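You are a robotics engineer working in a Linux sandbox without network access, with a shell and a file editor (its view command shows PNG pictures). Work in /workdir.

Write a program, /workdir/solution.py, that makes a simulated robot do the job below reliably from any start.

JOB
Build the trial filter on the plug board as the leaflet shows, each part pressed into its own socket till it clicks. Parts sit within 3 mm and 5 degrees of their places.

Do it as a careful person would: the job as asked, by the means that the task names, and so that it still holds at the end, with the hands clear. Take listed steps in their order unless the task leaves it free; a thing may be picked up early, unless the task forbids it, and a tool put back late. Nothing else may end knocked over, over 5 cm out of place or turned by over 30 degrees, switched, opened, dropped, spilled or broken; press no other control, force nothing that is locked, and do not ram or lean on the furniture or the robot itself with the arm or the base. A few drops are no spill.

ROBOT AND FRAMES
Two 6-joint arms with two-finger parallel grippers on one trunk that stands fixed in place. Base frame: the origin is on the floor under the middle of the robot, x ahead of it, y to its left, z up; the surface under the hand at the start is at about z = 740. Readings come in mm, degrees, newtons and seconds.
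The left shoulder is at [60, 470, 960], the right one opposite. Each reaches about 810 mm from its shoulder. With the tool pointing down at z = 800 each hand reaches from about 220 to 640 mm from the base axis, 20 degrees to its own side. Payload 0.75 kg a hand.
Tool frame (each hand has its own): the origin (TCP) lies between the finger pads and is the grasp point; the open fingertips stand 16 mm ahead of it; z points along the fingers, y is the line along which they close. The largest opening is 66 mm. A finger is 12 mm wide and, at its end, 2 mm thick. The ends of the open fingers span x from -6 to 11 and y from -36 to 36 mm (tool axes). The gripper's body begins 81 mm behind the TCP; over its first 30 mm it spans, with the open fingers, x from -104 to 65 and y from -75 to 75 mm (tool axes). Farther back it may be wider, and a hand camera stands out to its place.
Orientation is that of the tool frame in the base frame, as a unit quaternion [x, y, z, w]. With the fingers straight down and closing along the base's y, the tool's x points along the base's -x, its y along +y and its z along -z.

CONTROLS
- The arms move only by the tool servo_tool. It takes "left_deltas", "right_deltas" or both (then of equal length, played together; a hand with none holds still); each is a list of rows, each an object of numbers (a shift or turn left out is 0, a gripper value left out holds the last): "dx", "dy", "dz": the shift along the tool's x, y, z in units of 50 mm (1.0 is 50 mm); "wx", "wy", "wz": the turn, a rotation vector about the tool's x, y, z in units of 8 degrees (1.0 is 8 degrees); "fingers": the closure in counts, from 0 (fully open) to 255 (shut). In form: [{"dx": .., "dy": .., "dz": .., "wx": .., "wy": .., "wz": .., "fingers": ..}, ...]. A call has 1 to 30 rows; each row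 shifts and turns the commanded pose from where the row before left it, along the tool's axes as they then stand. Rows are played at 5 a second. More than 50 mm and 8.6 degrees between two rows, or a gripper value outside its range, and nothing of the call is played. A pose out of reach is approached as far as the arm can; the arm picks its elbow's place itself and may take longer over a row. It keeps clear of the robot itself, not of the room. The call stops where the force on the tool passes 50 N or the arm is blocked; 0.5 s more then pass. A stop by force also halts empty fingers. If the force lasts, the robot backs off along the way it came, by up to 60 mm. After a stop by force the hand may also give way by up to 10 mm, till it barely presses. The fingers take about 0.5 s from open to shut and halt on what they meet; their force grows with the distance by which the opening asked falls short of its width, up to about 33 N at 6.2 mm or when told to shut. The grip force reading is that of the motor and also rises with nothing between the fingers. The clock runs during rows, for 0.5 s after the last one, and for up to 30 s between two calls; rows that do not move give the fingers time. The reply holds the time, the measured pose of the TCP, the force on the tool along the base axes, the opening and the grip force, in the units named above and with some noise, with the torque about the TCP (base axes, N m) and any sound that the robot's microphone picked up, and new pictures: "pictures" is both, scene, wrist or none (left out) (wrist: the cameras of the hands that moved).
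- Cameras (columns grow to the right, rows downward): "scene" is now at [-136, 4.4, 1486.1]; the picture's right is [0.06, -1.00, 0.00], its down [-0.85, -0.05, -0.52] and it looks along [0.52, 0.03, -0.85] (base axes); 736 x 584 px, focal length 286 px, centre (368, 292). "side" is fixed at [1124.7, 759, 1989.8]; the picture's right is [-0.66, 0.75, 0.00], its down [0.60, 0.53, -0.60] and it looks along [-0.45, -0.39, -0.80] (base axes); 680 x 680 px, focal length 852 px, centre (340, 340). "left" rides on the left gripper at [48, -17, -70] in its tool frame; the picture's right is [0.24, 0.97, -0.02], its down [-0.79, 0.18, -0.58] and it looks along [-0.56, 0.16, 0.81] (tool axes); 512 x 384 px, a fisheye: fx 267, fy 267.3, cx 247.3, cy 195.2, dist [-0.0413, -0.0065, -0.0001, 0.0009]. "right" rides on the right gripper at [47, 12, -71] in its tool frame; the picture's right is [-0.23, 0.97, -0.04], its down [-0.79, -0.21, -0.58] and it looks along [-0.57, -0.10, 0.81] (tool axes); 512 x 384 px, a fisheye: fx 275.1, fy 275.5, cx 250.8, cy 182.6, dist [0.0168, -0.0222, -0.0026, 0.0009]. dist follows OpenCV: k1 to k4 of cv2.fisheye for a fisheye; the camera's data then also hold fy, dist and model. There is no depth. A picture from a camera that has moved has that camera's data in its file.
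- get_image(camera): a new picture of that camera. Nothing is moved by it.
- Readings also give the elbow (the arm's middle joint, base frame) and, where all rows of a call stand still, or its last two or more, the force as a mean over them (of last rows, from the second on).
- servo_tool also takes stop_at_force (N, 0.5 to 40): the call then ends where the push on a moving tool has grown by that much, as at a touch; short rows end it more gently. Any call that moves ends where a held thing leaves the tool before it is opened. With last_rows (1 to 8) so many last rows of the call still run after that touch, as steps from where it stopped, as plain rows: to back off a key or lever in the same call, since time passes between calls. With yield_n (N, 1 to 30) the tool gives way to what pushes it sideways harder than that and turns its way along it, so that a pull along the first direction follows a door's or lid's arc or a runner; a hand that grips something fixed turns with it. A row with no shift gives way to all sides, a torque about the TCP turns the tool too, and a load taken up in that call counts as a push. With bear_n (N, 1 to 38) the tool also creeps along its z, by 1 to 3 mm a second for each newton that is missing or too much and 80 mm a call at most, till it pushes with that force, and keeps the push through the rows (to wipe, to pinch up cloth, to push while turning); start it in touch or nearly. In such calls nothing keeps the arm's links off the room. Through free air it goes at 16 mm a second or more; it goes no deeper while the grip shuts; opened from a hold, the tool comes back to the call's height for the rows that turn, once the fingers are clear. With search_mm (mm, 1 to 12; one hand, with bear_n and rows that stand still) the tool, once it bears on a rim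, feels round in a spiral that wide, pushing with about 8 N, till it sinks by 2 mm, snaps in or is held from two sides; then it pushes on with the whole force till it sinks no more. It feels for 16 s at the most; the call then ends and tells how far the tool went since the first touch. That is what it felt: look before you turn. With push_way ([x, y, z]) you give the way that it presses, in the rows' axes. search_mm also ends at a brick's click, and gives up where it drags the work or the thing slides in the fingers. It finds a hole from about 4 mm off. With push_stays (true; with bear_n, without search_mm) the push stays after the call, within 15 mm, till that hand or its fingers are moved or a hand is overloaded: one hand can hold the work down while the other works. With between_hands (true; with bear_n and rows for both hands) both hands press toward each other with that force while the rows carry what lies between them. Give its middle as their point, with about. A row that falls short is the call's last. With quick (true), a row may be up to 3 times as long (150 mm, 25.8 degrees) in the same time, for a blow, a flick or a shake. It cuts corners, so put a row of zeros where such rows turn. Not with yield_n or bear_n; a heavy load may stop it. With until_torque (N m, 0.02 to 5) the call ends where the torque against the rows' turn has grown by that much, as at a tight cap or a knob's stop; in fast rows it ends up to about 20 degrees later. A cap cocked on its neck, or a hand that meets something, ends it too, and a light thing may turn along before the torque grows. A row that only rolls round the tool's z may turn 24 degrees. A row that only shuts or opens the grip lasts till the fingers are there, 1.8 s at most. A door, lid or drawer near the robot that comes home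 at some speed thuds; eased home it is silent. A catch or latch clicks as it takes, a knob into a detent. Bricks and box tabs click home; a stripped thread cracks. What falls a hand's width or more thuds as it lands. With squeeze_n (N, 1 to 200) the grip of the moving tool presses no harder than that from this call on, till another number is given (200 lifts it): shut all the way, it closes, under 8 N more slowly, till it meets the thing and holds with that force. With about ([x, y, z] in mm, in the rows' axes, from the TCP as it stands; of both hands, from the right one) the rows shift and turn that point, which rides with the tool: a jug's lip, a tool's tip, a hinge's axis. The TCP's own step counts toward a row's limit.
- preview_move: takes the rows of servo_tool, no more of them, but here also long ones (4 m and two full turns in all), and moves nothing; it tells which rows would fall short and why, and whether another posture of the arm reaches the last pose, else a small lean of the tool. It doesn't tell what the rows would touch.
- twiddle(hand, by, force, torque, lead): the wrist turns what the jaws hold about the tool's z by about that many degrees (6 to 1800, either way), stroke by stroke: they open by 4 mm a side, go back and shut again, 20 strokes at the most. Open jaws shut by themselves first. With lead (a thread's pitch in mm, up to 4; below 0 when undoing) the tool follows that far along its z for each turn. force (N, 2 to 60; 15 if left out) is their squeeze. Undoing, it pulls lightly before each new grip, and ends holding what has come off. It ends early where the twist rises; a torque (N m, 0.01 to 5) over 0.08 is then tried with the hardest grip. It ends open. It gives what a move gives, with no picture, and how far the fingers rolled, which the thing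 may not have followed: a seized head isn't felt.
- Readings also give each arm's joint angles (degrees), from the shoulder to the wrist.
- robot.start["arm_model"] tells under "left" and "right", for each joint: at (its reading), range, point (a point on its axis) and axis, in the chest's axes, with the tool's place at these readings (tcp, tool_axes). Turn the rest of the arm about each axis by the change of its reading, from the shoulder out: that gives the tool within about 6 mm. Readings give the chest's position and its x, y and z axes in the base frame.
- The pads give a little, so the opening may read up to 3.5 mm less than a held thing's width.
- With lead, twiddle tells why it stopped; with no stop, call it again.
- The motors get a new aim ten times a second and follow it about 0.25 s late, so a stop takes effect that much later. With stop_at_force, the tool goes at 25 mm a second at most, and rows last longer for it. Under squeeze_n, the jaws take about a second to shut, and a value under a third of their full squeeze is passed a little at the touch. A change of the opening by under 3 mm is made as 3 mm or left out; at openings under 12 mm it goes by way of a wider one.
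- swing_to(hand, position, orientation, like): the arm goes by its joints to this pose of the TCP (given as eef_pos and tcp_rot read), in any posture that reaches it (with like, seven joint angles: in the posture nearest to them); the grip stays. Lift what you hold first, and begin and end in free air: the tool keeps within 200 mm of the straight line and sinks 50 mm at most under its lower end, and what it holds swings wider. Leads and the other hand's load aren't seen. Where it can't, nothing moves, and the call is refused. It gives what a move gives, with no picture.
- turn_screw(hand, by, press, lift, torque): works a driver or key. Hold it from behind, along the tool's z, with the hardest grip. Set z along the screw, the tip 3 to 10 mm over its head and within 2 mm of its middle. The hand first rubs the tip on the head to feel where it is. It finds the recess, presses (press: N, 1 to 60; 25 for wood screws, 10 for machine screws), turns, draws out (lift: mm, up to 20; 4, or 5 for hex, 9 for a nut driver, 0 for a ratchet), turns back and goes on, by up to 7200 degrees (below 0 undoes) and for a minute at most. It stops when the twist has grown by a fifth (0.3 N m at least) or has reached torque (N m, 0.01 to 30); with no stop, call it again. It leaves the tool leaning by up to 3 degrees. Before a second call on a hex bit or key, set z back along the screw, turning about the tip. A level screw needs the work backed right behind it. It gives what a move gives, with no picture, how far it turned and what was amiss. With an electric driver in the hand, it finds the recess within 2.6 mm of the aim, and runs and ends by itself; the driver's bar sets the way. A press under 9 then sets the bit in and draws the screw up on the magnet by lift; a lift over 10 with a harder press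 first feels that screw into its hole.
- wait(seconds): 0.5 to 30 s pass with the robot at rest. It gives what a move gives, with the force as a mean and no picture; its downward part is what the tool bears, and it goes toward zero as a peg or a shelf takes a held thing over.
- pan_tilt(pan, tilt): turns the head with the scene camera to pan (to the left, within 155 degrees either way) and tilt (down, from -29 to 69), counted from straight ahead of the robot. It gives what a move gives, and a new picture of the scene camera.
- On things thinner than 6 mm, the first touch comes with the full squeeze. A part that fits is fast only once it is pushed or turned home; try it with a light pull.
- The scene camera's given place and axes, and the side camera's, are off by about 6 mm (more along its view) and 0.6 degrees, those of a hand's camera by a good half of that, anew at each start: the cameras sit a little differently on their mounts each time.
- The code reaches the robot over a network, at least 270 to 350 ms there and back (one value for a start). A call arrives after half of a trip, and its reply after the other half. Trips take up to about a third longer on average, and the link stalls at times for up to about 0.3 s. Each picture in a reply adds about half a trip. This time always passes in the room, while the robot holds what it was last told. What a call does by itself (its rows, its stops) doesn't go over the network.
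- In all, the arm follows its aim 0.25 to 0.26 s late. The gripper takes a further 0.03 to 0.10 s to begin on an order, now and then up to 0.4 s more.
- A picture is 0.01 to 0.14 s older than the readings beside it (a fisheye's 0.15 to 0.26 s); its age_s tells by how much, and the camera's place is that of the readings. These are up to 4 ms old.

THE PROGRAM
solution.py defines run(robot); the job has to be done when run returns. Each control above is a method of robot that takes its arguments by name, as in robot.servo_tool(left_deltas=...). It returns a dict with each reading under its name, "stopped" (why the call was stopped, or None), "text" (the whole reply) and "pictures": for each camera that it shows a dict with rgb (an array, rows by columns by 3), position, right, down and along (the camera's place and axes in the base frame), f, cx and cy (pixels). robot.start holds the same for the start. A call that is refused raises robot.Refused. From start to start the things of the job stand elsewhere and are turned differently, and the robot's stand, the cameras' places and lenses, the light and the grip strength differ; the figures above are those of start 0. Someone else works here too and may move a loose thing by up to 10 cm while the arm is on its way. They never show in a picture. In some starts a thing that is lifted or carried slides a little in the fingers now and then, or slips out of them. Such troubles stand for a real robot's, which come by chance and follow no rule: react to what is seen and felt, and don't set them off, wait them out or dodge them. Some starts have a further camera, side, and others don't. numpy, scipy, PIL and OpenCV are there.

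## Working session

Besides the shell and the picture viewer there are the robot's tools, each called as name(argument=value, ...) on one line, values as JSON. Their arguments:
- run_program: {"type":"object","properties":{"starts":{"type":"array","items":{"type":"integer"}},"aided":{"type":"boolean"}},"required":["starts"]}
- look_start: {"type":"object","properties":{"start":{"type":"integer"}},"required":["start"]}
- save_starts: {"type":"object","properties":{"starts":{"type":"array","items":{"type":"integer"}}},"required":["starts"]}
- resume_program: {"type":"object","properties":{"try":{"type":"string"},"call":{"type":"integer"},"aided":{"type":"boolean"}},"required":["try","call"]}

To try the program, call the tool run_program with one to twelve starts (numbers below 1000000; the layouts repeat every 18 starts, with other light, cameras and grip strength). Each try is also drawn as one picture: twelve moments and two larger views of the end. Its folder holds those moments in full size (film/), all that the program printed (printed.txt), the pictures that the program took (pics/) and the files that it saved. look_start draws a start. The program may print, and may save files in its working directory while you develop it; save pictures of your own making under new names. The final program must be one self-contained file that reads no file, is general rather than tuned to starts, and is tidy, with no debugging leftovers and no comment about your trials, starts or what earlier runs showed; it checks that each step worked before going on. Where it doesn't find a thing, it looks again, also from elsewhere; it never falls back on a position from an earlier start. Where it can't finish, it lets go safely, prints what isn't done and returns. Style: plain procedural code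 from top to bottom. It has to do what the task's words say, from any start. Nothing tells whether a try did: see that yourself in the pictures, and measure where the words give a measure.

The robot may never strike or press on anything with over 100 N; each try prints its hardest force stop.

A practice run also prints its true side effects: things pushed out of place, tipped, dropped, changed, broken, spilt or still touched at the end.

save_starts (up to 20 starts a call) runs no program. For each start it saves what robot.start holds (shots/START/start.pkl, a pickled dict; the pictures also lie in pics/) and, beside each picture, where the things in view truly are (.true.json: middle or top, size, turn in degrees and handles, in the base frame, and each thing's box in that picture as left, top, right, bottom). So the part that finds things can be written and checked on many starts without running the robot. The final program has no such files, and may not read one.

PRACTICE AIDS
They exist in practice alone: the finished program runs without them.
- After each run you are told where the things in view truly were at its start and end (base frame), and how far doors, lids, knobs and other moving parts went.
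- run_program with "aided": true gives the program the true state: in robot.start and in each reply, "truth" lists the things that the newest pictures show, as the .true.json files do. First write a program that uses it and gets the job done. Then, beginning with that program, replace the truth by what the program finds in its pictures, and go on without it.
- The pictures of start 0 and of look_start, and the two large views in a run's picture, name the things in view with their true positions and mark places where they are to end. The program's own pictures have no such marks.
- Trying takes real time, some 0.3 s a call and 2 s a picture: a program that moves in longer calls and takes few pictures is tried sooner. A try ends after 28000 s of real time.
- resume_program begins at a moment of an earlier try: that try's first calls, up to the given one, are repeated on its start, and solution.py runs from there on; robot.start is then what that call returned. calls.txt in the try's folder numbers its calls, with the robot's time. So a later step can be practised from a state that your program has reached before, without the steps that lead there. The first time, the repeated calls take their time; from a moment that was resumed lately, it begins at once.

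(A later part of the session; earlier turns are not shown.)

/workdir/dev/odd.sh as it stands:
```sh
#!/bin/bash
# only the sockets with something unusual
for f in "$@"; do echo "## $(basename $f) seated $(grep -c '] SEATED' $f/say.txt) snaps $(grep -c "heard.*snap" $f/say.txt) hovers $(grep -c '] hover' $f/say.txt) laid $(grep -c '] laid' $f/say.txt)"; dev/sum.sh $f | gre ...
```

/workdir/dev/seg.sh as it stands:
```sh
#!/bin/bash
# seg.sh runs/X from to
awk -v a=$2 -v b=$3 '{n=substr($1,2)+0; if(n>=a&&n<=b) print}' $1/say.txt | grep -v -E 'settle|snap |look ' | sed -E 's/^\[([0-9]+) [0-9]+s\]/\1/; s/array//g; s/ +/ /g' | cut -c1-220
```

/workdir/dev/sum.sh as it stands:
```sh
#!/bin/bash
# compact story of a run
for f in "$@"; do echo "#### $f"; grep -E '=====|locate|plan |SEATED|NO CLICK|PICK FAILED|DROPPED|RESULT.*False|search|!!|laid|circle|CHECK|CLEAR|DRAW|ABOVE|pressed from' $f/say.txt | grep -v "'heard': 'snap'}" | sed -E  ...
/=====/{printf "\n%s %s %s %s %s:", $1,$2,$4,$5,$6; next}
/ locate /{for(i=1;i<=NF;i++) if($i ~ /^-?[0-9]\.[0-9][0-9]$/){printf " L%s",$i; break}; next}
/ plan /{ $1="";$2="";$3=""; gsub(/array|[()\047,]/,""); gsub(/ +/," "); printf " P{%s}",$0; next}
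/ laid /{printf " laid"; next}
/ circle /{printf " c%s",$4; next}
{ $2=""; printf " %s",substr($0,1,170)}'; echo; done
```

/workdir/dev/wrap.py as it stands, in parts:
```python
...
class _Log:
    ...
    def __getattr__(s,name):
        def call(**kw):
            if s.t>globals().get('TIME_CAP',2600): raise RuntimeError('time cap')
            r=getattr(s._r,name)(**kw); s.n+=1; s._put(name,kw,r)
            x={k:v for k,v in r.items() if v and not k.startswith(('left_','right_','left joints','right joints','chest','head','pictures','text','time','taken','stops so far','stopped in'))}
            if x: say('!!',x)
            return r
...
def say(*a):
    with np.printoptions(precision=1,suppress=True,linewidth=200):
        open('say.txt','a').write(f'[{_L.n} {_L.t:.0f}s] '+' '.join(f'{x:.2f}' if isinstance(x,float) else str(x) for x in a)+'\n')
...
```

```bash
cd /workdir; dev/odd.sh runs/028_start100*; grep -n "NOT SEATED" runs/028_start1002/say.txt; n=$(grep -n "NOT SEATED" runs/028_start1002/say.txt | cut -d: -f1); sed -n "$((n-45)),$((n+40))p" runs/028_start1002/say.txt | cut -c1-200
```

```text
## 028_start1000 seated 20 snaps 20 hovers 22 laid 15
 [1 !! {'truth': [{'name': 'fuse plug', 'centre': [278.0, -224.0, 750.0], 'size': [34.0, 17.0, 40.0], 'yaw': -155.0, 'tilt': 90, 'foot_top_z': [742.0, 759.0]}, {'name': ' [2 !! {'truth': [{'name': 'fuse plug', 'centre': [278.0, -224.0, 750.0], 'size': [34.0, 17.0, 40.0], 'yaw': -155.0, 'tilt': 90, 'foot_top_z': [742.0, 759.0]}, {'name': ' [3 !! {'truth': [{'name': 'fuse plug', 'centre': [278.0, -224.0, 750.0], 'size'
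[41 130s] 0 fuse : [42 !! {'truth': [{'name': 'fuse plug', 'centre': [278.0, -224.0, 750.0], 'size': [34.0, 17.0, 40.0], 'yaw': -155.0, 'tilt': 90, 'foot_top_z': [742.0, 759.0]}, {'name': [43 !! {'truth': [{'name': 'fuse plug', 'centre': [278.0, -224.0, 750.0], 'size': [34.0, 17.0, 40.0], 'yaw': -155.0, 'tilt': 90, 'foot_top_z': [742.0, 759.0]}, {'name': L0.82 P{ right 45 46 0.1 0.9 [102. -51.]} [44 !! {'truth': [{'n
[68 221s] 1 large choke: [69 !! {'truth': [{'name': 'fuse plug', 'centre': [545.0, 218.0, 773.0], 'size': [34.0, 17.0, 40.0], 'yaw': 88.0, 'tilt': 0, 'foot_top_z': [753.0, 793.0]}, {'name': 'lar L0.69 P{ left 64 46 0.2 0.7 False} [70 !! {'truth': [{'name': 'fuse plug', 'centre': [545.0, 218.0, 773.0], 'size': [34.0, 17.0, 40.0], 'yaw': 88.0, 'tilt': 0, 'foot_top_z': [753.0, 793.0]}, {'name': 'lar [71 !! {'truth': [{'
[86 261s] 2 small choke: [87 !! {'truth': [{'name': 'fuse plug', 'centre': [545.0, 218.0, 773.0], 'size': [34.0, 17.0, 40.0], 'yaw': 88.0, 'tilt': 0, 'foot_top_z': [753.0, 793.0]}, {'name': 'lar L0.90 P{ left 43 46 0.1 0.9 [-44. -82.]} [88 !! {'truth': [{'name': 'fuse plug', 'centre': [545.0, 218.0, 773.0], 'size': [34.0, 17.0, 40.0], 'yaw': 88.0, 'tilt': 0, 'foot_top_z': [753.0, 793.0]}, {'name': 'lar [89 !! {'truth
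[117 334s] 3 line link: [118 !! {'truth': [{'name': 'fuse plug', 'centre': [545.0, 218.0, 773.0], 'size': [34.0, 17.0, 40.0], 'yaw': 88.0, 'tilt': 0, 'foot_top_z': [753.0, 793.0]}, {'name': 'la [119 !! {'truth': [{'name': 'fuse plug', 'centre': [545.0, 218.0, 773.0], 'size': [34.0, 17.0, 40.0], 'yaw': 88.0, 'tilt': 0, 'foot_top_z': [753.0, 793.0]}, {'name': 'la L0.92 P{ left 46 46 0.1 0.8 [ 16. -46.]} [120 !! {'truth
[155 417s] 5 large choke: [156 !! {'truth': [{'name': 'fuse plug', 'centre': [545.0, 218.0, 773.0], 'size': [34.0, 17.0, 40.0], 'yaw': 88.0, 'tilt': 0, 'foot_top_z': [753.0, 793.0]}, {'name': 'la L0.57 P{ right 52 46 0.1 0.9 [ 60. -51.]} [157 !! {'truth': [{'name': 'fuse plug', 'centre': [545.0, 218.0, 773.0], 'size': [34.0, 17.0, 40.0], 'yaw': 88.0, 'tilt': 0, 'foot_top_z': [753.0, 793.0]}, {'name': 'la [158 !! {'tr
[210 529s] 6 small choke: [211 !! {'truth': [{'name': 'fuse plug', 'centre': [545.0, 218.0, 773.0], 'size': [34.0, 17.0, 40.0], 'yaw': 88.0, 'tilt': 0, 'foot_top_z': [753.0, 793.0]}, {'name': 'la L0.91 P{ left 23 40 2.3 3.2 [-186. -102.]} [212 !! {'truth': [{'name': 'fuse plug', 'centre': [545.0, 218.0, 773.0], 'size': [34.0, 17.0, 40.0], 'yaw': 88.0, 'tilt': 0, 'foot_top_z': [753.0, 793.0]}, {'name': 'la [213 !! {'t
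[244 605s] 4 neutral link: [245 !! {'truth': [{'name': 'fuse plug', 'centre': [545.0, 218.0, 773.0], 'size': [34.0, 17.0, 40.0], 'yaw': 88.0, 'tilt': 0, 'foot_top_z': [753.0, 793.0]}, {'name': 'la [246 !! {'truth': [{'name': 'fuse plug', 'centre': [545.0, 218.0, 773.0], 'size': [34.0, 17.0, 40.0], 'yaw': 88.0, 'tilt': 0, 'foot_top_z': [753.0, 793.0]}, {'name': 'la L0.92 P{ right 45 46 0.1 0.8 [167. -78.]} [247 !! {'t
[280 689s] 7 neutral link: [281 !! {'truth': [{'name': 'fuse plug', 'centre': [545.0, 218.0, 773.0], 'size': [34.0, 17.0, 40.0], 'yaw': 88.0, 'tilt': 0, 'foot_top_z': [753.0, 793.0]}, {'name': 'la [282 !! {'truth': [{'name': 'fuse plug', 'centre': [545.0, 218.0, 773.0], 'size': [34.0, 17.0, 40.0], 'yaw': 88.0, 'tilt': 0, 'foot_top_z': [753.0, 793.0]}, {'name': 'la L0.76 P{ right 46 46 0.1 0.8 [147. -78.]} [283 !! {'t
[317 770s] 18 1 nF: [318 !! {'truth': [{'name': 'fuse plug', 'centre': [545.0, 218.0, 773.0], 'size': [34.0, 17.0, 40.0], 'yaw': 88.0, 'tilt': 0, 'foot_top_z': [753.0, 793.0]}, {'name': 'la L0.91 P{ right 46 46 0.1 1.1 [124. -82.]} [319 !! {'truth': [{'name': 'fuse plug', 'centre': [545.0, 218.0, 773.0], 'size': [34.0, 17.0, 40.0], 'yaw': 88.0, 'tilt': 0, 'foot_top_z': [753.0, 793.0]}, {'name': 'la [320 !! {'truth': 
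[369 878s] 19 1 nF: [370 !! {'truth': [{'name': 'fuse plug', 'centre': [545.0, 218.0, 773.0], 'size': [34.0, 17.0, 40.0], 'yaw': 88.0, 'tilt': 0, 'foot_top_z': [753.0, 793.0]}, {'name': 'la L0.87 P{ right 59 42 1.2 2.7 [ -2. -81.]} [371 !! {'truth': [{'name': 'fuse plug', 'centre': [545.0, 218.0, 773.0], 'size': [34.0, 17.0, 40.0], 'yaw': 88.0, 'tilt': 0, 'foot_top_z': [753.0, 793.0]}, {'name': 'la [372 !! {'truth': 
[402 957s] 17 4.7 nF: [403 !! {'truth': [{'name': 'fuse plug', 'centre': [545.0, 218.0, 773.0], 'size': [34.0, 17.0, 40.0], 'yaw': 88.0, 'tilt': 0, 'foot_top_z': [753.0, 793.0]}, {'name': 'la L0.84 P{ left 45 46 0.1 0.9 [-91. -2.]} [404 !! {'truth': [{'name': 'fuse plug', 'centre': [545.0, 218.0, 773.0], 'size': [34.0, 17.0, 40.0], 'yaw': 88.0, 'tilt': 0, 'foot_top_z': [753.0, 793.0]}, {'name': 'la [405 !! {'truth': 
[442 1045s] 16 4.7 nF: [443 !! {'truth': [{'name': 'fuse plug', 'centre': [545.0, 218.0, 773.0], 'size': [34.0, 17.0, 40.0], 'yaw': 88.0, 'tilt': 0, 'foot_top_z': [753.0, 793.0]}, {'name': 'la [444 !! {'truth': [{'name': 'fuse plug', 'centre': [545.0, 218.0, 773.0], 'size': [34.0, 17.0, 40.0], 'yaw': 88.0, 'tilt': 0, 'foot_top_z': [753.0, 793.0]}, {'name': 'la L0.84 P{ right 45 46 0.1 1.5 [122. -81.]} [445 !! {'truth
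[485 1139s] 15 film capacitor: [486 !! {'truth': [{'name': 'fuse plug', 'centre': [545.0, 218.0, 773.0], 'size': [34.0, 17.0, 40.0], 'yaw': 88.0, 'tilt': 0, 'foot_top_z': [753.0, 793.0]}, {'name': 'la L0.93 P{ left 64 46 0.2 0.8 False} [487 !! {'truth': [{'name': 'fuse plug', 'centre': [545.0, 218.0, 773.0], 'size': [34.0, 17.0, 40.0], 'yaw': 88.0, 'tilt': 0, 'foot_top_z': [753.0, 793.0]}, {'name': 'la [488 !! {'trut
[511 1199s] 14 film capacitor: [512 !! {'truth': [{'name': 'fuse plug', 'centre': [545.0, 218.0, 773.0], 'size': [34.0, 17.0, 40.0], 'yaw': 88.0, 'tilt': 0, 'foot_top_z': [753.0, 793.0]}, {'name': 'la L0.89 P{ left 50 42 1.1 1.9 [-91. -2.]} [513 !! {'truth': [{'name': 'fuse plug', 'centre': [545.0, 218.0, 773.0], 'size': [34.0, 17.0, 40.0], 'yaw': 88.0, 'tilt': 0, 'foot_top_z': [753.0, 793.0]}, {'name': 'la [514 !! {
[555 1291s] 13 resistor : [556 !! {'truth': [{'name': 'fuse plug', 'centre': [545.0, 218.0, 773.0], 'size': [34.0, 17.0, 40.0], 'yaw': 88.0, 'tilt': 0, 'foot_top_z': [753.0, 793.0]}, {'name': 'la L0.86 P{ left 68 46 0.2 0.4 False} [557 !! {'truth': [{'name': 'fuse plug', 'centre': [545.0, 218.0, 773.0], 'size': [34.0, 17.0, 40.0], 'yaw': 88.0, 'tilt': 0, 'foot_top_z': [753.0, 793.0]}, {'name': 'la [558 !! {'truth': [
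[593 1364s] 12 varistor : [594 !! {'truth': [{'name': 'fuse plug', 'centre': [545.0, 218.0, 773.0], 'size': [34.0, 17.0, 40.0], 'yaw': 88.0, 'tilt': 0, 'foot_top_z': [753.0, 793.0]}, {'name': 'la [595 !! {'truth': [{'name': 'fuse plug', 'centre': [545.0, 218.0, 773.0], 'size': [34.0, 17.0, 40.0], 'yaw': 88.0, 'tilt': 0, 'foot_top_z': [753.0, 793.0]}, {'name': 'la L0.91 P{ right 447 52 2.3 3.1 [ -4. -82.]} [596 !! {'t
[636 1462s] 9 ferrite : [637 !! {'truth': [{'name': 'fuse plug', 'centre': [545.0, 218.0, 773.0], 'size': [34.0, 17.0, 40.0], 'yaw': 88.0, 'tilt': 0, 'foot_top_z': [753.0, 793.0]}, {'name': 'la L0.81 P{ left 45 46 0.1 0.9 [-126. -102.]} [638 !! {'truth': [{'name': 'fuse plug', 'centre': [545.0, 218.0, 773.0], 'size': [34.0, 17.0, 40.0], 'yaw': 88.0, 'tilt': 0, 'foot_top_z': [753.0, 793.0]}, {'name': 'la [639 !! {'tru
[675 1544s] 8 earth link: [676 !! {'truth': [{'name': 'fuse plug', 'centre': [545.0, 218.0, 773.0], 'size': [34.0, 17.0, 40.0], 'yaw': 88.0, 'tilt': 0, 'foot_top_z': [753.0, 793.0]}, {'name': 'la L0.92 P{ left 64 46 0.3 0.6 False} [677 !! {'truth': [{'name': 'fuse plug', 'centre': [545.0, 218.0, 773.0], 'size': [34.0, 17.0, 40.0], 'yaw': 88.0, 'tilt': 0, 'foot_top_z': [753.0, 793.0]}, {'name': 'la [678 !! {'truth': [
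[734 1665s] 11 earth link: [735 !! {'truth': [{'name': 'fuse plug', 'centre': [545.0, 218.0, 773.0], 'size': [34.0, 17.0, 40.0], 'yaw': 88.0, 'tilt': 0, 'foot_top_z': [753.0, 793.0]}, {'name': 'la L0.88 P{ left 51 46 0.1 0.9 [ -7. -78.]} [736 !! {'truth': [{'name': 'fuse plug', 'centre': [545.0, 218.0, 773.0], 'size': [34.0, 17.0, 40.0], 'yaw': 88.0, 'tilt': 0, 'foot_top_z': [753.0, 793.0]}, {'name': 'la [737 !! {'tr
[779 1762s] 10 earth link: [780 !! {'truth': [{'name': 'fuse plug', 'centre': [545.0, 218.0, 773.0], 'size': [34.0, 17.0, 40.0], 'yaw': 88.0, 'tilt': 0, 'foot_top_z': [753.0, 793.0]}, {'name': 'la [781 !! {'truth': [{'name': 'fuse plug', 'centre': [545.0, 218.0, 773.0], 'size': [34.0, 17.0, 40.0], 'yaw': 88.0, 'tilt': 0, 'foot_top_z': [753.0, 793.0]}, {'name': 'la L0.90 P{ left 451 36 1.6 2.4 [ -7. -78.]} [782 !! {'t
## 028_start1001 seated 20 snaps 20 hovers 20 laid 18
 [1 !! {'truth': [{'name': 'fuse plug', 'centre': [726.0, -377.0, 757.0], 'size': [34.0, 17.0, 40.0], 'yaw': 135.0, 'tilt': 90, 'foot_top_z': [748.0, 765.0]}, {'name': 'l [2 !! {'truth': [{'name': 'fuse plug', 'centre': [726.0, -377.0, 757.0], 'size': [34.0, 17.0, 40.0], 'yaw': 135.0, 'tilt': 90, 'foot_top_z': [748.0, 765.0]}, {'name': 'l [3 !! {'truth': [{'name': 'fuse plug', 'centre': [726.0, -377.0, 757.0], 'size'
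[41 132s] 2 small choke: [42 !! {'truth': [{'name': 'fuse plug', 'centre': [726.0, -377.0, 757.0], 'size': [34.0, 17.0, 40.0], 'yaw': 135.0, 'tilt': 90, 'foot_top_z': [748.0, 765.0]}, {'name': ' L0.95 P{ left 33 46 0.2 1.1 [-184. -82.]} [43 !! {'truth': [{'name': 'fuse plug', 'centre': [726.0, -377.0, 757.0], 'size': [34.0, 17.0, 40.0], 'yaw': 135.0, 'tilt': 90, 'foot_top_z': [748.0, 765.0]}, {'name': ' [44 !! {'trut
[83 253s] 0 fuse : [84 !! {'truth': [{'name': 'fuse plug', 'centre': [726.0, -377.0, 757.0], 'size': [34.0, 17.0, 40.0], 'yaw': 135.0, 'tilt': 90, 'foot_top_z': [748.0, 765.0]}, {'name': ' L0.74 P{ right 27 46 0.2 1.1 [-91. -60.]} [85 !! {'truth': [{'name': 'fuse plug', 'centre': [726.0, -377.0, 757.0], 'size': [34.0, 17.0, 40.0], 'yaw': 135.0, 'tilt': 90, 'foot_top_z': [748.0, 765.0]}, {'name': ' [86 !! {'truth': [{
[134 360s] 1 large choke: [135 !! {'truth': [{'name': 'fuse plug', 'centre': [520.0, 174.0, 779.0], 'size': [34.0, 17.0, 40.0], 'yaw': 97.0, 'tilt': 0, 'foot_top_z': [759.0, 799.0]}, {'name': 'la L0.72 P{ left 64 46 0.3 0.6 False} [136 !! {'truth': [{'name': 'fuse plug', 'centre': [520.0, 174.0, 779.0], 'size': [34.0, 17.0, 40.0], 'yaw': 97.0, 'tilt': 0, 'foot_top_z': [759.0, 799.0]}, {'name': 'la [137 !! {'truth': [
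[162 417s] 3 line link: [163 !! {'truth': [{'name': 'fuse plug', 'centre': [520.0, 174.0, 779.0], 'size': [34.0, 17.0, 40.0], 'yaw': 97.0, 'tilt': 0, 'foot_top_z': [759.0, 799.0]}, {'name': 'la L0.95 P{ left 47 46 0.1 0.9 [-100. -46.]} [164 !! {'truth': [{'name': 'fuse plug', 'centre': [520.0, 174.0, 779.0], 'size': [34.0, 17.0, 40.0], 'yaw': 97.0, 'tilt': 0, 'foot_top_z': [759.0, 799.0]}, {'name': 'la [165 !! {'trut
[190 487s] 6 small choke: [191 !! {'truth': [{'name': 'fuse plug', 'centre': [520.0, 174.0, 779.0], 'size': [34.0, 17.0, 40.0], 'yaw': 97.0, 'tilt': 0, 'foot_top_z': [759.0, 799.0]}, {'name': 'la [192 !! {'truth': [{'name': 'fuse plug', 'centre': [520.0, 174.0, 779.0], 'size': [34.0, 17.0, 40.0], 'yaw': 97.0, 'tilt': 0, 'foot_top_z': [759.0, 799.0]}, {'name': 'la L0.88 P{ left 45 42 2.3 3.1 [-100. -51.]} [193 !! {'tr
[229 574s] 5 large choke: [230 !! {'truth': [{'name': 'fuse plug', 'centre': [520.0, 174.0, 779.0], 'size': [34.0, 17.0, 40.0], 'yaw': 97.0, 'tilt': 0, 'foot_top_z': [759.0, 799.0]}, {'name': 'la L0.70 P{ right 46 46 0.1 0.9 [166. -84.]} [231 !! {'truth': [{'name': 'fuse plug', 'centre': [520.0, 174.0, 779.0], 'size': [34.0, 17.0, 40.0], 'yaw': 97.0, 'tilt': 0, 'foot_top_z': [759.0, 799.0]}, {'name': 'la [232 !! {'tr
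[256 638s] 7 neutral link: [257 !! {'truth': [{'name': 'fuse plug', 'centre': [520.0, 174.0, 779.0], 'size': [34.0, 17.0, 40.0], 'yaw': 97.0, 'tilt': 0, 'foot_top_z': [759.0, 799.0]}, {'name': 'la L0.93 P{ right 68 46 0.2 0.3 False} [258 !! {'truth': [{'name': 'fuse plug', 'centre': [520.0, 174.0, 779.0], 'size': [34.0, 17.0, 40.0], 'yaw': 97.0, 'tilt': 0, 'foot_top_z': [759.0, 799.0]}, {'name': 'la [259 !! {'truth':
[279 684s] 4 neutral link: [280 !! {'truth': [{'name': 'fuse plug', 'centre': [520.0, 174.0, 779.0], 'size': [34.0, 17.0, 40.0], 'yaw': 97.0, 'tilt': 0, 'foot_top_z': [759.0, 799.0]}, {'name': 'la L0.94 P{ right 45 46 0.1 0.8 [130. -98.]} [281 !! {'truth': [{'name': 'fuse plug', 'centre': [520.0, 174.0, 779.0], 'size': [34.0, 17.0, 40.0], 'yaw': 97.0, 'tilt': 0, 'foot_top_z': [759.0, 799.0]}, {'name': 'la [282 !! {'t
[336 813s] 19 1 nF: [337 !! {'truth': [{'name': 'fuse plug', 'centre': [520.0, 174.0, 779.0], 'size': [34.0, 17.0, 40.0], 'yaw': 97.0, 'tilt': 0, 'foot_top_z': [759.0, 799.0]}, {'name': 'la [338 !! {'truth': [{'name': 'fuse plug', 'centre': [520.0, 174.0, 779.0], 'size': [34.0, 17.0, 40.0], 'yaw': 97.0, 'tilt': 0, 'foot_top_z': [759.0, 799.0]}, {'name': 'la L0.93 P{ right 46 46 0.1 0.9 [ 126. -102.]} [339 !! {'truth'
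[373 895s] 18 1 nF: [374 !! {'truth': [{'name': 'fuse plug', 'centre': [520.0, 174.0, 779.0], 'size': [34.0, 17.0, 40.0], 'yaw': 97.0, 'tilt': 0, 'foot_top_z': [759.0, 799.0]}, {'name': 'la L0.93 P{ right 449 42 2.3 4.0 [122. -81.]} [375 !! {'truth': [{'name': 'fuse plug', 'centre': [520.0, 174.0, 779.0], 'size': [34.0, 17.0, 40.0], 'yaw': 97.0, 'tilt': 0, 'foot_top_z': [759.0, 799.0]}, {'name': 'la [376 !! {'truth':
[404 972s] 17 4.7 nF: [405 !! {'truth': [{'name': 'fuse plug', 'centre': [520.0, 174.0, 779.0], 'size': [34.0, 17.0, 40.0], 'yaw': 97.0, 'tilt': 0, 'foot_top_z': [759.0, 799.0]}, {'name': 'la L0.83 P{ right 46 46 0.1 0.9 [ 104. -100.]} [406 !! {'truth': [{'name': 'fuse plug', 'centre': [520.0, 174.0, 779.0], 'size': [34.0, 17.0, 40.0], 'yaw': 97.0, 'tilt': 0, 'foot_top_z': [759.0, 799.0]}, {'name': 'la [407 !! {'trut
[446 1066s] 16 4.7 nF: [447 !! {'truth': [{'name': 'fuse plug', 'centre': [520.0, 174.0, 779.0], 'size': [34.0, 17.0, 40.0], 'yaw': 97.0, 'tilt': 0, 'foot_top_z': [759.0, 799.0]}, {'name': 'la L0.86 P{ left 46 46 0.1 1.4 [-112. -5.]} [448 !! {'truth': [{'name': 'fuse plug', 'centre': [520.0, 174.0, 779.0], 'size': [34.0, 17.0, 40.0], 'yaw': 97.0, 'tilt': 0, 'foot_top_z': [759.0, 799.0]}, {'name': 'la [449 !! {'truth'
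[479 1141s] 15 film capacitor: [480 !! {'truth': [{'name': 'fuse plug', 'centre': [520.0, 174.0, 779.0], 'size': [34.0, 17.0, 40.0], 'yaw': 97.0, 'tilt': 0, 'foot_top_z': [759.0, 799.0]}, {'name': 'la L0.85 P{ left 46 46 0.1 0.9 [-124. -100.]} [481 !! {'truth': [{'name': 'fuse plug', 'centre': [520.0, 174.0, 779.0], 'size': [34.0, 17.0, 40.0], 'yaw': 97.0, 'tilt': 0, 'foot_top_z': [759.0, 799.0]}, {'name': 'la [482 !
[517 1226s] 14 film capacitor: [518 !! {'truth': [{'name': 'fuse plug', 'centre': [520.0, 174.0, 779.0], 'size': [34.0, 17.0, 40.0], 'yaw': 97.0, 'tilt': 0, 'foot_top_z': [759.0, 799.0]}, {'name': 'la L0.95 P{ right 454 49 2.3 3.1 [ 104. -100.]} [519 !! {'truth': [{'name': 'fuse plug', 'centre': [520.0, 174.0, 779.0], 'size': [34.0, 17.0, 40.0], 'yaw': 97.0, 'tilt': 0, 'foot_top_z': [759.0, 799.0]}, {'name': 'la [520
< truncated lines 39-123 >
... 'la [380 !! {'truth
[403 1018s] 16 4.7 nF: [404 !! {'truth': [{'name': 'fuse plug', 'centre': [553.0, 249.0, 774.0], 'size': [34.0, 17.0, 40.0], 'yaw': 90.0, 'tilt': 0, 'foot_top_z': [754.0, 794.0]}, {'name': 'la [405 !! {'truth': [{'name': 'fuse plug', 'centre': [553.0, 249.0, 774.0], 'size': [34.0, 17.0, 40.0], 'yaw': 90.0, 'tilt': 0, 'foot_top_z': [754.0, 794.0]}, {'name': 'la L0.81 P{ right 449 46 2.3 3.7 [120. -81.]} [406 !! {'trut
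[433 1095s] 15 film capacitor: [434 !! {'truth': [{'name': 'fuse plug', 'centre': [553.0, 249.0, 774.0], 'size': [34.0, 17.0, 40.0], 'yaw': 90.0, 'tilt': 0, 'foot_top_z': [754.0, 794.0]}, {'name': 'la [435 !! {'truth': [{'name': 'fuse plug', 'centre': [553.0, 249.0, 774.0], 'size': [34.0, 17.0, 40.0], 'yaw': 90.0, 'tilt': 0, 'foot_top_z': [754.0, 794.0]}, {'name': 'la L0.87 P{ right 39 46 0.1 0.9 [124. -82.]} [436 !!
[472 1181s] 14 film capacitor: [473 !! {'truth': [{'name': 'fuse plug', 'centre': [553.0, 249.0, 774.0], 'size': [34.0, 17.0, 40.0], 'yaw': 90.0, 'tilt': 0, 'foot_top_z': [754.0, 794.0]}, {'name': 'la [474 !! {'truth': [{'name': 'fuse plug', 'centre': [553.0, 249.0, 774.0], 'size': [34.0, 17.0, 40.0], 'yaw': 90.0, 'tilt': 0, 'foot_top_z': [754.0, 794.0]}, {'name': 'la L0.91 P{ left 46 42 2.2 3.0 [-126. -102.]} [475 !
[507 1260s] 13 resistor : [508 !! {'truth': [{'name': 'fuse plug', 'centre': [553.0, 249.0, 774.0], 'size': [34.0, 17.0, 40.0], 'yaw': 90.0, 'tilt': 0, 'foot_top_z': [754.0, 794.0]}, {'name': 'la L0.88 P{ left 28 42 2.6 3.5 [-124. -100.]} [509 !! {'truth': [{'name': 'fuse plug', 'centre': [553.0, 249.0, 774.0], 'size': [34.0, 17.0, 40.0], 'yaw': 90.0, 'tilt': 0, 'foot_top_z': [754.0, 794.0]}, {'name': 'la [510 !! {'t
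[537 1329s] 12 varistor : [538 !! {'truth': [{'name': 'fuse plug', 'centre': [553.0, 249.0, 774.0], 'size': [34.0, 17.0, 40.0], 'yaw': 90.0, 'tilt': 0, 'foot_top_z': [754.0, 794.0]}, {'name': 'la [539 !! {'truth': [{'name': 'fuse plug', 'centre': [553.0, 249.0, 774.0], 'size': [34.0, 17.0, 40.0], 'yaw': 90.0, 'tilt': 0, 'foot_top_z': [754.0, 794.0]}, {'name': 'la L0.97 P{ right 46 46 0.1 0.9 [122. -81.]} [540 !! {'tr
[569 1408s] 9 ferrite : [570 !! {'truth': [{'name': 'fuse plug', 'centre': [553.0, 249.0, 774.0], 'size': [34.0, 17.0, 40.0], 'yaw': 90.0, 'tilt': 0, 'foot_top_z': [754.0, 794.0]}, {'name': 'la [571 !! {'truth': [{'name': 'fuse plug', 'centre': [553.0, 249.0, 774.0], 'size': [34.0, 17.0, 40.0], 'yaw': 90.0, 'tilt': 0, 'foot_top_z': [754.0, 794.0]}, {'name': 'la L0.86 P{ right 41 46 0.2 1.0 [122. -81.]} [572 !! {'trut
[597 1477s] 8 earth link: [598 !! {'truth': [{'name': 'fuse plug', 'centre': [553.0, 249.0, 774.0], 'size': [34.0, 17.0, 40.0], 'yaw': 90.0, 'tilt': 0, 'foot_top_z': [754.0, 794.0]}, {'name': 'la L0.93 P{ left 45 46 0.1 0.8 [ -7. -78.]} [599 !! {'truth': [{'name': 'fuse plug', 'centre': [553.0, 249.0, 774.0], 'size': [34.0, 17.0, 40.0], 'yaw': 90.0, 'tilt': 0, 'foot_top_z': [754.0, 794.0]}, {'name': 'la [600 !! {'tru
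[627 1546s] 11 earth link: [628 !! {'truth': [{'name': 'fuse plug', 'centre': [553.0, 249.0, 774.0], 'size': [34.0, 17.0, 40.0], 'yaw': 90.0, 'tilt': 0, 'foot_top_z': [754.0, 794.0]}, {'name': 'la L0.89 P{ left 41 40 0.6 1.4 [ -7. -78.]} [629 !! {'truth': [{'name': 'fuse plug', 'centre': [553.0, 249.0, 774.0], 'size': [34.0, 17.0, 40.0], 'yaw': 90.0, 'tilt': 0, 'foot_top_z': [754.0, 794.0]}, {'name': 'la [630 !! {'tr
[673 1641s] 10 earth link: [674 !! {'truth': [{'name': 'fuse plug', 'centre': [553.0, 249.0, 774.0], 'size': [34.0, 17.0, 40.0], 'yaw': 90.0, 'tilt': 0, 'foot_top_z': [754.0, 794.0]}, {'name': 'la [675 !! {'truth': [{'name': 'fuse plug', 'centre': [553.0, 249.0, 774.0], 'size': [34.0, 17.0, 40.0], 'yaw': 90.0, 'tilt': 0, 'foot_top_z': [754.0, 794.0]}, {'name': 'la L0.90 P{ left 451 36 1.7 2.4 [ -7. -96.]} [676 !! {'t
1611:[699 1634s] NOT SEATED
[679 1593s] !! {'truth': [{'name': 'fuse plug', 'centre': [515.0, 206.0, 779.0], 'size': [34.0, 17.0, 40.0], 'yaw': 89.0, 'tilt': 1, 'foot_top_z': [759.0, 799.0]}, {'name': 'large choke', 'centre': [5
[680 1595s] !! {'truth': [{'name': 'fuse plug', 'centre': [515.0, 206.0, 779.0], 'size': [34.0, 17.0, 40.0], 'yaw': 89.0, 'tilt': 1, 'foot_top_z': [759.0, 799.0]}, {'name': 'large choke', 'centre': [5
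[680 1595s] ABOVE [-0.2 -0.4  2.8] 21.80 [0.4 1.2 1.9]
[681 1598s] !! {'truth': [{'name': 'fuse plug', 'centre': [515.0, 206.0, 779.0], 'size': [34.0, 17.0, 40.0], 'yaw': 89.0, 'tilt': 1, 'foot_top_z': [759.0, 799.0]}, {'name': 'large choke', 'centre': [5
[681 1598s]    bear [ -0.  -0. -15.] miss [-3.3 -5.5 -9.8] [-1.5  0.5  0.3] F [1.4 0.5 1.1]
[681 1598s] rock 6 [-3.4 -5.6 -9.8]
[682 1601s] !! {'truth': [{'name': 'fuse plug', 'centre': [515.0, 206.0, 779.0], 'size': [34.0, 17.0, 40.0], 'yaw': 89.0, 'tilt': 1, 'foot_top_z': [759.0, 799.0]}, {'name': 'large choke', 'centre': [5
[682 1601s]    bear [ -0.  -0. -27.] miss [ -4.8  -6.8 -12. ] [-1.9  1.1 -0. ] F [-0.4 -0.7 15.7]
[682 1601s] rock 15 [ -4.8  -6.9 -12. ]
[683 1604s] !! {'truth': [{'name': 'fuse plug', 'centre': [515.0, 206.0, 779.0], 'size': [34.0, 17.0, 40.0], 'yaw': 89.0, 'tilt': 1, 'foot_top_z': [759.0, 799.0]}, {'name': 'large choke', 'centre': [5
[683 1604s]    bear [ -0.   -0.  -34.3] miss [-10.5 -13.3 -25. ] [-3.8  1.8  1. ] F [0.7 0.7 1.7]
[683 1604s] rock 23 [-10.5 -13.4 -25. ]
[684 1606s] !! {'truth': [{'name': 'fuse plug', 'centre': [515.0, 206.0, 779.0], 'size': [34.0, 17.0, 40.0], 'yaw': 89.0, 'tilt': 1, 'foot_top_z': [759.0, 799.0]}, {'name': 'large choke', 'centre': [5
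[684 1606s]    bear [ -0.   -0.  -36.1] miss [-1.4 -1.4 -2.6] [-0.9  0.1  0.4] F [-2.1 -0.3 31.9]
[685 1607s] !! {'truth': [{'name': 'fuse plug', 'centre': [515.0, 206.0, 779.0], 'size': [34.0, 17.0, 40.0], 'yaw': 89.0, 'tilt': 1, 'foot_top_z': [759.0, 799.0]}, {'name': 'large choke', 'centre': [5
[685 1607s]    bear [ -0.   -0.  -13.8] miss [-1.4 -1.5 -2.7] [-0.8  0.2  0.3] F [-1.9 -1.  11.2]
[686 1609s] !! {'truth': [{'name': 'fuse plug', 'centre': [515.0, 206.0, 779.0], 'size': [34.0, 17.0, 40.0], 'yaw': 89.0, 'tilt': 1, 'foot_top_z': [759.0, 799.0]}, {'name': 'large choke', 'centre': [5
[686 1609s]    bear [-0.  -0.  -8.1] miss [-1.5 -1.6 -2.6] [-0.7  0.3  0.3] F [-2.3  2.4  4.8]
[686 1609s] pressed from above 22.10 False
[687 1610s] !! {'truth': [{'name': 'fuse plug', 'centre': [515.0, 206.0, 779.0], 'size': [34.0, 17.0, 40.0], 'yaw': 89.0, 'tilt': 1, 'foot_top_z': [759.0, 799.0]}, {'name': 'large choke', 'centre': [5
[688 1612s] !! {'truth': [{'name': 'fuse plug', 'centre': [515.0, 206.0, 779.0], 'size': [34.0, 17.0, 40.0], 'yaw': 89.0, 'tilt': 1, 'foot_top_z': [759.0, 799.0]}, {'name': 'large choke', 'centre': [5
[688 1612s]    settle [ 0.6  1.8 -0.6] [ 0.1 -2.5  1.2  8.  -3.8 -7.9]
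[689 1614s] !! {'truth': [{'name': 'fuse plug', 'centre': [515.0, 206.0, 779.0], 'size': [34.0, 17.0, 40.0], 'yaw': 89.0, 'tilt': 1, 'foot_top_z': [759.0, 799.0]}, {'name': 'large choke', 'centre': [5
[689 1614s]    settle [-0.2  0.2  0.7] [ 0.2 -1.7  1.3 -2.2 -0.8  4. ]
[690 1615s] !! {'truth': [{'name': 'fuse plug', 'centre': [515.0, 206.0, 779.0], 'size': [34.0, 17.0, 40.0], 'yaw': 89.0, 'tilt': 1, 'foot_top_z': [759.0, 799.0]}, {'name': 'large choke', 'centre': [5
[691 1617s] !! {'truth': [{'name': 'fuse plug', 'centre': [515.0, 206.0, 779.0], 'size': [34.0, 17.0, 40.0], 'yaw': 89.0, 'tilt': 1, 'foot_top_z': [759.0, 799.0]}, {'name': 'large choke', 'centre': [5
[691 1617s] ABOVE [-0.6 -0.7  1.5] 22.10 [-2.6 -1.2  2.2]
[692 1620s] !! {'truth': [{'name': 'fuse plug', 'centre': [515.0, 206.0, 779.0], 'size': [34.0, 17.0, 40.0], 'yaw': 89.0, 'tilt': 1, 'foot_top_z': [759.0, 799.0]}, {'name': 'large choke', 'centre': [5
[692 1620s]    bear [ -0.  -0. -15.] miss [-2.7 -5.6 -9.2] [-1.5  0.4  0.5] F [ 0.1 -0.7  1.3]
[692 1620s] rock 6 [-2.9 -5.8 -9.2]
[693 1623s] !! {'truth': [{'name': 'fuse plug', 'centre': [515.0, 206.0, 779.0], 'size': [34.0, 17.0, 40.0], 'yaw': 89.0, 'tilt': 1, 'foot_top_z': [759.0, 799.0]}, {'name': 'large choke', 'centre': [5
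[693 1623s]    bear [ -0.  -0. -27.] miss [ -9.5 -10.8 -19.3] [-3.1  1.6  0.9] F [-0.6 -0.6  1.3]
[693 1623s] rock 15 [ -9.7 -11.1 -19.3]
[694 1626s] !! {'truth': [{'name': 'fuse plug', 'centre': [515.0, 206.0, 779.0], 'size': [34.0, 17.0, 40.0], 'yaw': 89.0, 'tilt': 1, 'foot_top_z': [759.0, 799.0]}, {'name': 'large choke', 'centre': [5
[694 1626s]    bear [ -0.  -0. -39.] miss [-15.8 -13.2 -27.2] [-3.9  2.2  1.8] F [-2.   0.3  8.2]
[694 1626s] rock 23 [-16.1 -13.5 -27.2]
[695 1627s] !! {'truth': [{'name': 'fuse plug', 'centre': [515.0, 206.0, 779.0], 'size': [34.0, 17.0, 40.0], 'yaw': 89.0, 'tilt': 1, 'foot_top_z': [759.0, 799.0]}, {'name': 'large choke', 'centre': [5
[695 1627s]    bear [ -0.   -0.  -35.6] miss [-0.3 -1.  -0.4] [-0.8  0.2  0.3] F [ 0.7  6.1 27.8]
[696 1629s] !! {'truth': [{'name': 'fuse plug', 'centre': [515.0, 206.0, 779.0], 'size': [34.0, 17.0, 40.0], 'yaw': 89.0, 'tilt': 1, 'foot_top_z': [759.0, 799.0]}, {'name': 'large choke', 'centre': [5
[696 1629s]    bear [ -0.   -0.  -16.6] miss [ 0.  -0.9 -0.3] [-0.5  0.   0.2] F [-2.2 -1.2 16.8]
[697 1630s] !! {'truth': [{'name': 'fuse plug', 'centre': [515.0, 206.0, 779.0], 'size': [34.0, 17.0, 40.0], 'yaw': 89.0, 'tilt': 1, 'foot_top_z': [759.0, 799.0]}, {'name': 'large choke', 'centre': [5
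[697 1630s]    bear [-0.  -0.  -6.4] miss [-0.1 -0.9 -0.3] [-0.4  0.   0.2] F [-0.9 -1.1  7.3]
[697 1630s] pressed from above 22.40 False
[698 1632s] !! {'truth': [{'name': 'fuse plug', 'centre': [515.0, 206.0, 779.0], 'size': [34.0, 17.0, 40.0], 'yaw': 89.0, 'tilt': 1, 'foot_top_z': [759.0, 799.0]}, {'name': 'large choke', 'centre': [5
[699 1634s] !! {'truth': [{'name': 'fuse plug', 'centre': [515.0, 206.0, 779.0], 'size': [34.0, 17.0, 40.0], 'yaw': 89.0, 'tilt': 1, 'foot_top_z': [759.0, 799.0]}, {'name': 'large choke', 'centre': [5
[699 1634s] NOT SEATED
[699 1634s] look [-180. -112.   14.] 240 0.45 left
[700 1637s] !! {'truth': [{'name': 'fuse plug', 'centre': [515.0, 206.0, 779.0], 'size': [34.0, 17.0, 40.0], 'yaw': 89.0, 'tilt': 1, 'foot_top_z': [759.0, 799.0]}, {'name': 'large choke', 'centre': [5
[700 1637s]    snap left 700 137 [-0.3 -0.4 -0.   0.1 -0.  -0.1]
[700 1637s] search earth link 0.74 [-183.8 -111.3    8.5]
[700 1637s] look [-188.4  -98.1    8.5] 185 0.31 left
[701 1641s] !! {'truth': [{'name': 'fuse plug', 'centre': [515.0, 206.0, 779.0], 'size': [34.0, 17.0, 40.0], 'yaw': 89.0, 'tilt': 1, 'foot_top_z': [759.0, 799.0]}, {'name': 'large choke', 'centre': [5
[701 1641s]    snap left 701 77 [-0.   0.   0.4  0.  -0.   0. ]
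[701 1641s] look [-188.4  -98.1    8.5] 185 0.79 left
[702 1644s] !! {'truth': [{'name': 'fuse plug', 'centre': [515.0, 206.0, 779.0], 'size': [34.0, 17.0, 40.0], 'yaw': 89.0, 'tilt': 1, 'foot_top_z': [759.0, 799.0]}, {'name': 'large choke', 'centre': [5
[702 1644s]    snap left 702 123 [-0.   0.   0.2 -0.1  0.1 -0. ]
[702 1644s] look [-188.4  -98.1    8.5] 185 0.99 left
[703 1647s] !! {'truth': [{'name': 'fuse plug', 'centre': [515.0, 206.0, 779.0], 'size': [34.0, 17.0, 40.0], 'yaw': 89.0, 'tilt': 1, 'foot_top_z': [759.0, 799.0]}, {'name': 'large choke', 'centre': [5
[703 1647s]    snap left 703 110 [-0.  -0.4 -0.3  0.1  0.  -0. ]
[703 1647s] search inspect earth link 0.85 (array([-183.5, -111. ,    8.4]), array([-0.,  1., -0.]))
[703 1647s] plan ('left', 41, 46, 0.1, 1.0, array([-130., -118.]))
[704 1654s] !! {'truth': [{'name': 'fuse plug', 'centre': [515.0, 206.0, 779.0], 'size': [34.0, 17.0, 40.0], 'yaw': 89.0, 'tilt': 1, 'foot_top_z': [759.0, 799.0]}, {'name': 'large choke', 'centre': [5
[704 1654s]    settle [ 1.1  1.  -0.2] [-0.8  0.3 -1.4  0.  -1.4 -0.7]
[705 1656s] !! {'truth': [{'name': 'fuse plug', 'centre': [515.0, 206.0, 779.0], 'size': [34.0, 17.0, 40.0], 'yaw': 89.0, 'tilt': 1, 'foot_top_z': [759.0, 799.0]}, {'name': 'large choke', 'centre': [5
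[705 1656s] reached [-0.8  0.9 -0.1] [0.2 0.4 1.2]
[706 1658s] !! {'truth': [{'name': 'fuse plug', 'centre': [515.0, 206.0, 779.0], 'size': [34.0, 17.0, 40.0], 'yaw': 89.0, 'tilt': 1, 'foot_top_z': [759.0, 799.0]}, {'name': 'large choke', 'centre': [5
[706 1658s] shut 32.80 34.00 [-0.9  0.9 -0.2]
[707 1660s] !! {'truth': [{'name': 'fuse plug', 'centre': [515.0, 206.0, 779.0], 'size': [34.0, 17.0, 40.0], 'yaw': 89.0, 'tilt': 1, 'foot_top_z': [759.0, 799.0]}, {'name': 'large choke', 'centre': [5
[708 1662s] !! {'truth': [{'name': 'fuse plug', 'centre': [515.0, 206.0, 779.0], 'size': [34.0, 17.0, 40.0], 'yaw': 89.0, 'tilt': 1, 'foot_top_z': [759.0, 799.0]}, {'name': 'large choke', 'centre': [5
[709 1664s] !! {'truth': [{'name': 'fuse plug', 'centre': [515.0, 206.0, 779.0], 'size': [34.0, 17.0, 40.0], 'yaw': 89.0, 'tilt': 1, 'foot_top_z': [759.0, 799.0]}, {'name': 'large choke', 'centre': [5
[709 1664s] laid [-0.4  1.   0.2]
[710 1665s] !! {'truth': [{'name': 'fuse plug', 'centre': [515.0, 206.0, 779.0], 'size': [34.0, 17.0, 40.0], 'yaw': 89.0, 'tilt': 1, 'foot_top_z': [759.0, 799.0]}, {'name': 'large choke', 'centre': [5
[711 1667s] !! {'truth': [{'name': 'fuse plug', 'centre': [515.0, 206.0, 779.0], 'size': [34.0, 17.0, 40.0], 'yaw': 89.0, 'tilt': 1, 'foot_top_z': [759.0, 799.0]}, {'name': 'large choke', 'centre': [5
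[711 1667s] look [-140.  -108.     8.5] 165 0.05 left
[712 1672s] !! {'truth': [{'name': 'fuse plug', 'centre': [515.0, 206.0, 779.0], 'size': [34.0, 17.0, 40.0], 'yaw': 89.0, 'tilt': 1, 'foot_top_z': [759.0, 799.0]}, {'name': 'large choke', 'centre': [5
[712 1672s]    snap left 712 117 [ 0.   0.3  0.5 -0.1 -0.   0.1]
[712 1672s] locate earth link 0.89 [-0.5  0.7 -0.1 -0.  -0.  -0.1]
[712 1672s] plan ('left', 68, 46, 0.2, 0.3, False)
[713 1675s] !! {'truth': [{'name': 'fuse plug', 'centre': [515.0, 206.0, 779.0], 'size': [34.0, 17.0, 40.0], 'yaw': 89.0, 'tilt': 1, 'foot_top_z': [759.0, 799.0]}, {'name': 'large choke', 'centre': [5
[713 1675s]    settle [ 0.5 -0.2 -0.6] [ 0.  -1.4  0.6  0.2 -0.6  1.5]
[714 1677s] !! {'truth': [{'name': 'fuse plug', 'centre': [515.0, 206.0, 779.0], 'size': [34.0, 17.0, 40.0], 'yaw': 89.0, 'tilt': 1, 'foot_top_z': [759.0, 799.0]}, {'name': 'large choke', 'centre': [5
[714 1677s] reached [0.7 0.8 1.7] [-1.9 -2.1  2.6]
[715 1679s] !! {'truth': [{'name': 'fuse plug', 'centre': [515.0, 206.0, 779.0], 'size': [34.0, 17.0, 40.0], 'yaw': 89.0, 'tilt': 1, 'foot_top_z': [759.0, 799.0]}, {'name': 'large choke', 'centre': [5
[715 1679s] shut 32.80 34.00 [1.  1.6 1.6]
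[716 1681s] !! {'truth': [{'name': 'fuse plug', 'centre': [515.0, 206.0, 779.0], 'size': [34.0, 17.0, 40.0], 'yaw': 89.0, 'tilt': 1, 'foot_top_z': [759.0, 799.0]}, {'name': 'large choke', 'centre': [5
[717 1686s] !! {'truth': [{'name': 'fuse plug', 'centre': [515.0, 206.0, 779.0], 'size': [34.0, 17.0, 40.0], 'yaw': 89.0, 'tilt': 1, 'foot_top_z': [759.0, 799.0]}, {'name': 'large choke', 'centre': [5
```

```bash
cd /workdir && for d in runs/028_start*; do python3 - $d <<'E'
import sys,re
p=sys.argv[1]+'/say.txt'
out=[]
for l in open(p):
    if "!! {" in l and "'truth'" in l:
        pre,d=l.split('!! ',1)
        try: x=eval(d)
        except Exception: continue
        x.pop('truth',None)
        if x: out.append(pre+'!! '+str(x)+'\n')
    else: out.append(l)
open(p,'w').writelines(out)
E
done; sed -i "s/'stops so far','stopped in')/'stops so far','stopped in','truth')/" dev/wrap.py; W=330 dev/odd.sh runs/028_start100*; dev/seg.sh runs/028_start1002 660 680 | cut -c1-170
```

```text
## 028_start1000 seated 20 snaps 20 hovers 22 laid 15
[555 1291s] 13 resistor : L0.86 P{ left 68 46 0.2 0.4 False} [578 NO CLICK 1.77 [588 ABOVE [ 1.1 -0.7 3.9] 21.70 [-0.1 0.4 1.2] [590 pressed from above 21.70 True [593 SEATED
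[734 1665s] 11 earth link: L0.88 P{ left 51 46 0.1 0.9 [ -7. -78.]} [747 !! {'stopped': 'stopped in row 17 left hand: the held thing left the tool; the commanded pose is now the measured one'} [747 DROPPED [ 3. -90.3 34. ] [749 search earth link 0.82 [ 6.3 -92. 8.5] [752 search inspect earth link 0.80 [ 6.2, -92.1, 8.5], [0., 1.
## 028_start1001 seated 20 snaps 20 hovers 20 laid 18
[41 132s] 2 small choke: L0.95 P{ left 33 46 0.2 1.1 [-184. -82.]} [49 PICK FAILED [51 search small choke 0.90 [-342.9 308.8 -16.5] [54 search inspect small choke 0.92 [-342.2, 306.8, -16.7], [ 0., 1., -0.] P{ left 25 46 0.3 1.1 [-184. -82.]} laid L0.82 P{ right 72 46 0.2 0.3 False} [83 SEATED
## 028_start1002 seated 20 snaps 20 hovers 26 laid 20
[638 1496s] 8 earth link: L0.90 P{ left 68 46 0.2 0.3 False} c1.50 c3 c1.50 c3 c1.50 [675 NO CLICK -2.73 [680 ABOVE [-0.2 -0.4 2.8] 21.80 [0.4 1.2 1.9] [686 pressed from above 22.10 False [691 ABOVE [-0.6 -0.7 1.5] 22.10 [-2.6 -1.2 2.2] [697 pressed from above 22.40 False [699 NOT SEATED [700 search earth link 0.74 [-183.8 -111.
[729 1712s] 11 earth link: L0.90 P{ left 45 46 0.1 1.0 [-10. -80.]} laid L0.86 P{ right 72 46 0.4 0.4 False} [764 NO CLICK -4.64 [775 ABOVE [-1.5 -3.1 5.1] 21.80 [ 0.1 -2.1 6.9] [779 pressed from above 22.10 True [782 SEATED
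## 028_start1003 seated 20 snaps 20 hovers 20 laid 17
[228 586s] 5 large choke: L0.65 P{ left 26 42 2.6 3.5 [-144. -82.]} [236 !! {'stopped': 'stopped in row 5 left hand: the held thing left the tool; the commanded pose is now the measured one'} [236 DROPPED [-249.9 229.1 58.1] [238 search large choke 0.60 [-257.7 217.5 -16.5] [241 search inspect large choke 0.65 [-257.9, 216.8, -1
[738 1776s] 10 earth link: L0.89 P{ left 454 40 1.5 2.3 [ -4. -76.]} [746 !! {'stopped': 'stopped in row 26 left hand: the held thing left the tool; the commanded pose is now the measured one'} [746 DROPPED [ -4.3 -90.7 33.1] [748 search earth link 0.78 [ -2.6 -73.1 8.5] [751 search inspect earth link 0.82 [ -2.8, -73.1, 8.3], [
## 028_start1004 seated 20 snaps 20 hovers 20 laid 18
[186 500s] 6 small choke: L0.91 P{ left 46 46 0.1 0.9 [-142. -51.]} [192 PICK FAILED [194 search small choke 0.81 [-573.1 -155.8 -16.5] [197 search inspect small choke 0.93 [-573.1, -155.3, -16.8], [ 0., 1., -0.] P{ left 47 46 0.2 1.0 [-142. -51.]} laid L0.91 P{ right 72 46 0.2 0.3 False} [231 ABOVE [-0.7 3.5 9.4] 21.30 [ 2.9 -1
## 028_start1005 seated 20 snaps 20 hovers 20 laid 17
[238 622s] 4 neutral link: L0.95 P{ right 46 46 0.1 0.8 [164. -76.]} [245 !! {'stopped': 'stopped in row 16 right hand: the held thing left the tool; the commanded pose is now the measured one'} [245 DROPPED [160.4 -91.3 32.8] [247 search neutral link 0.81 [152.5 -69.9 8.5] [250 search inspect neutral link 0.79 [152.7, -69.8, 8.
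666 hover [-0.3 -0.5 19.4] [ 2.4 1.6 -2.3] [2.8 0. ]
667 down [-2.8 2.1 12.9] [-10. -4.8 17.6]
668 circle 1.50 [-0.3 1. 11.2] [-10. -3. 17.1]
669 bear [ -0. -0. -15.] miss [-0.4 1.5 1.7] [0.1 0.1 0.2] F [-3.1 1.3 18. ]
669 rock 6 [-0.5 1.4 9.9]
670 bear [ -0. -0. -12.] miss [-0.3 1.7 2.9] [ 0.3 -0. 0.1] F [-3.4 -2.4 14. ]
670 rock 15 [-0.4 1.6 9.8]
671 bear [ -0. -0. -21.] miss [-0.3 1.7 2.7] [ 0.2 -0.1 0.2] F [-2. 4.5 21.4]
671 rock 23 [-0.4 1.6 9.5]
672 bear [ -0. -0. -28.6] miss [-0.4 2.2 2.5] [ 0.2 -0.2 0.1] F [ 0.1 6.1 23.6]
672 rock 29 [-0.5 2.1 9. ]
673 bear [ -0. -0. -40.] miss [-4.1 -3.4 -9. ] [-1.4 0.4 0.8] F [ 0.7 1.3 27.9]
673 rock 35 [-4.2 -3.5 -3. ]
674 bear [ -0. -0. -20.9] miss [ 0.3 -0.4 0.2] [-0.5 -0.1 0.2] F [-2.9 -1.1 22.6]
675 bear [-0. -0. -6.] miss [ 0.7 -0.3 0.2] [-0.3 -0.4 0.4] F [-0.6 0. 4. ]
675 NO CLICK -2.73
680 ABOVE [-0.2 -0.4 2.8] 21.80 [0.4 1.2 1.9]
```

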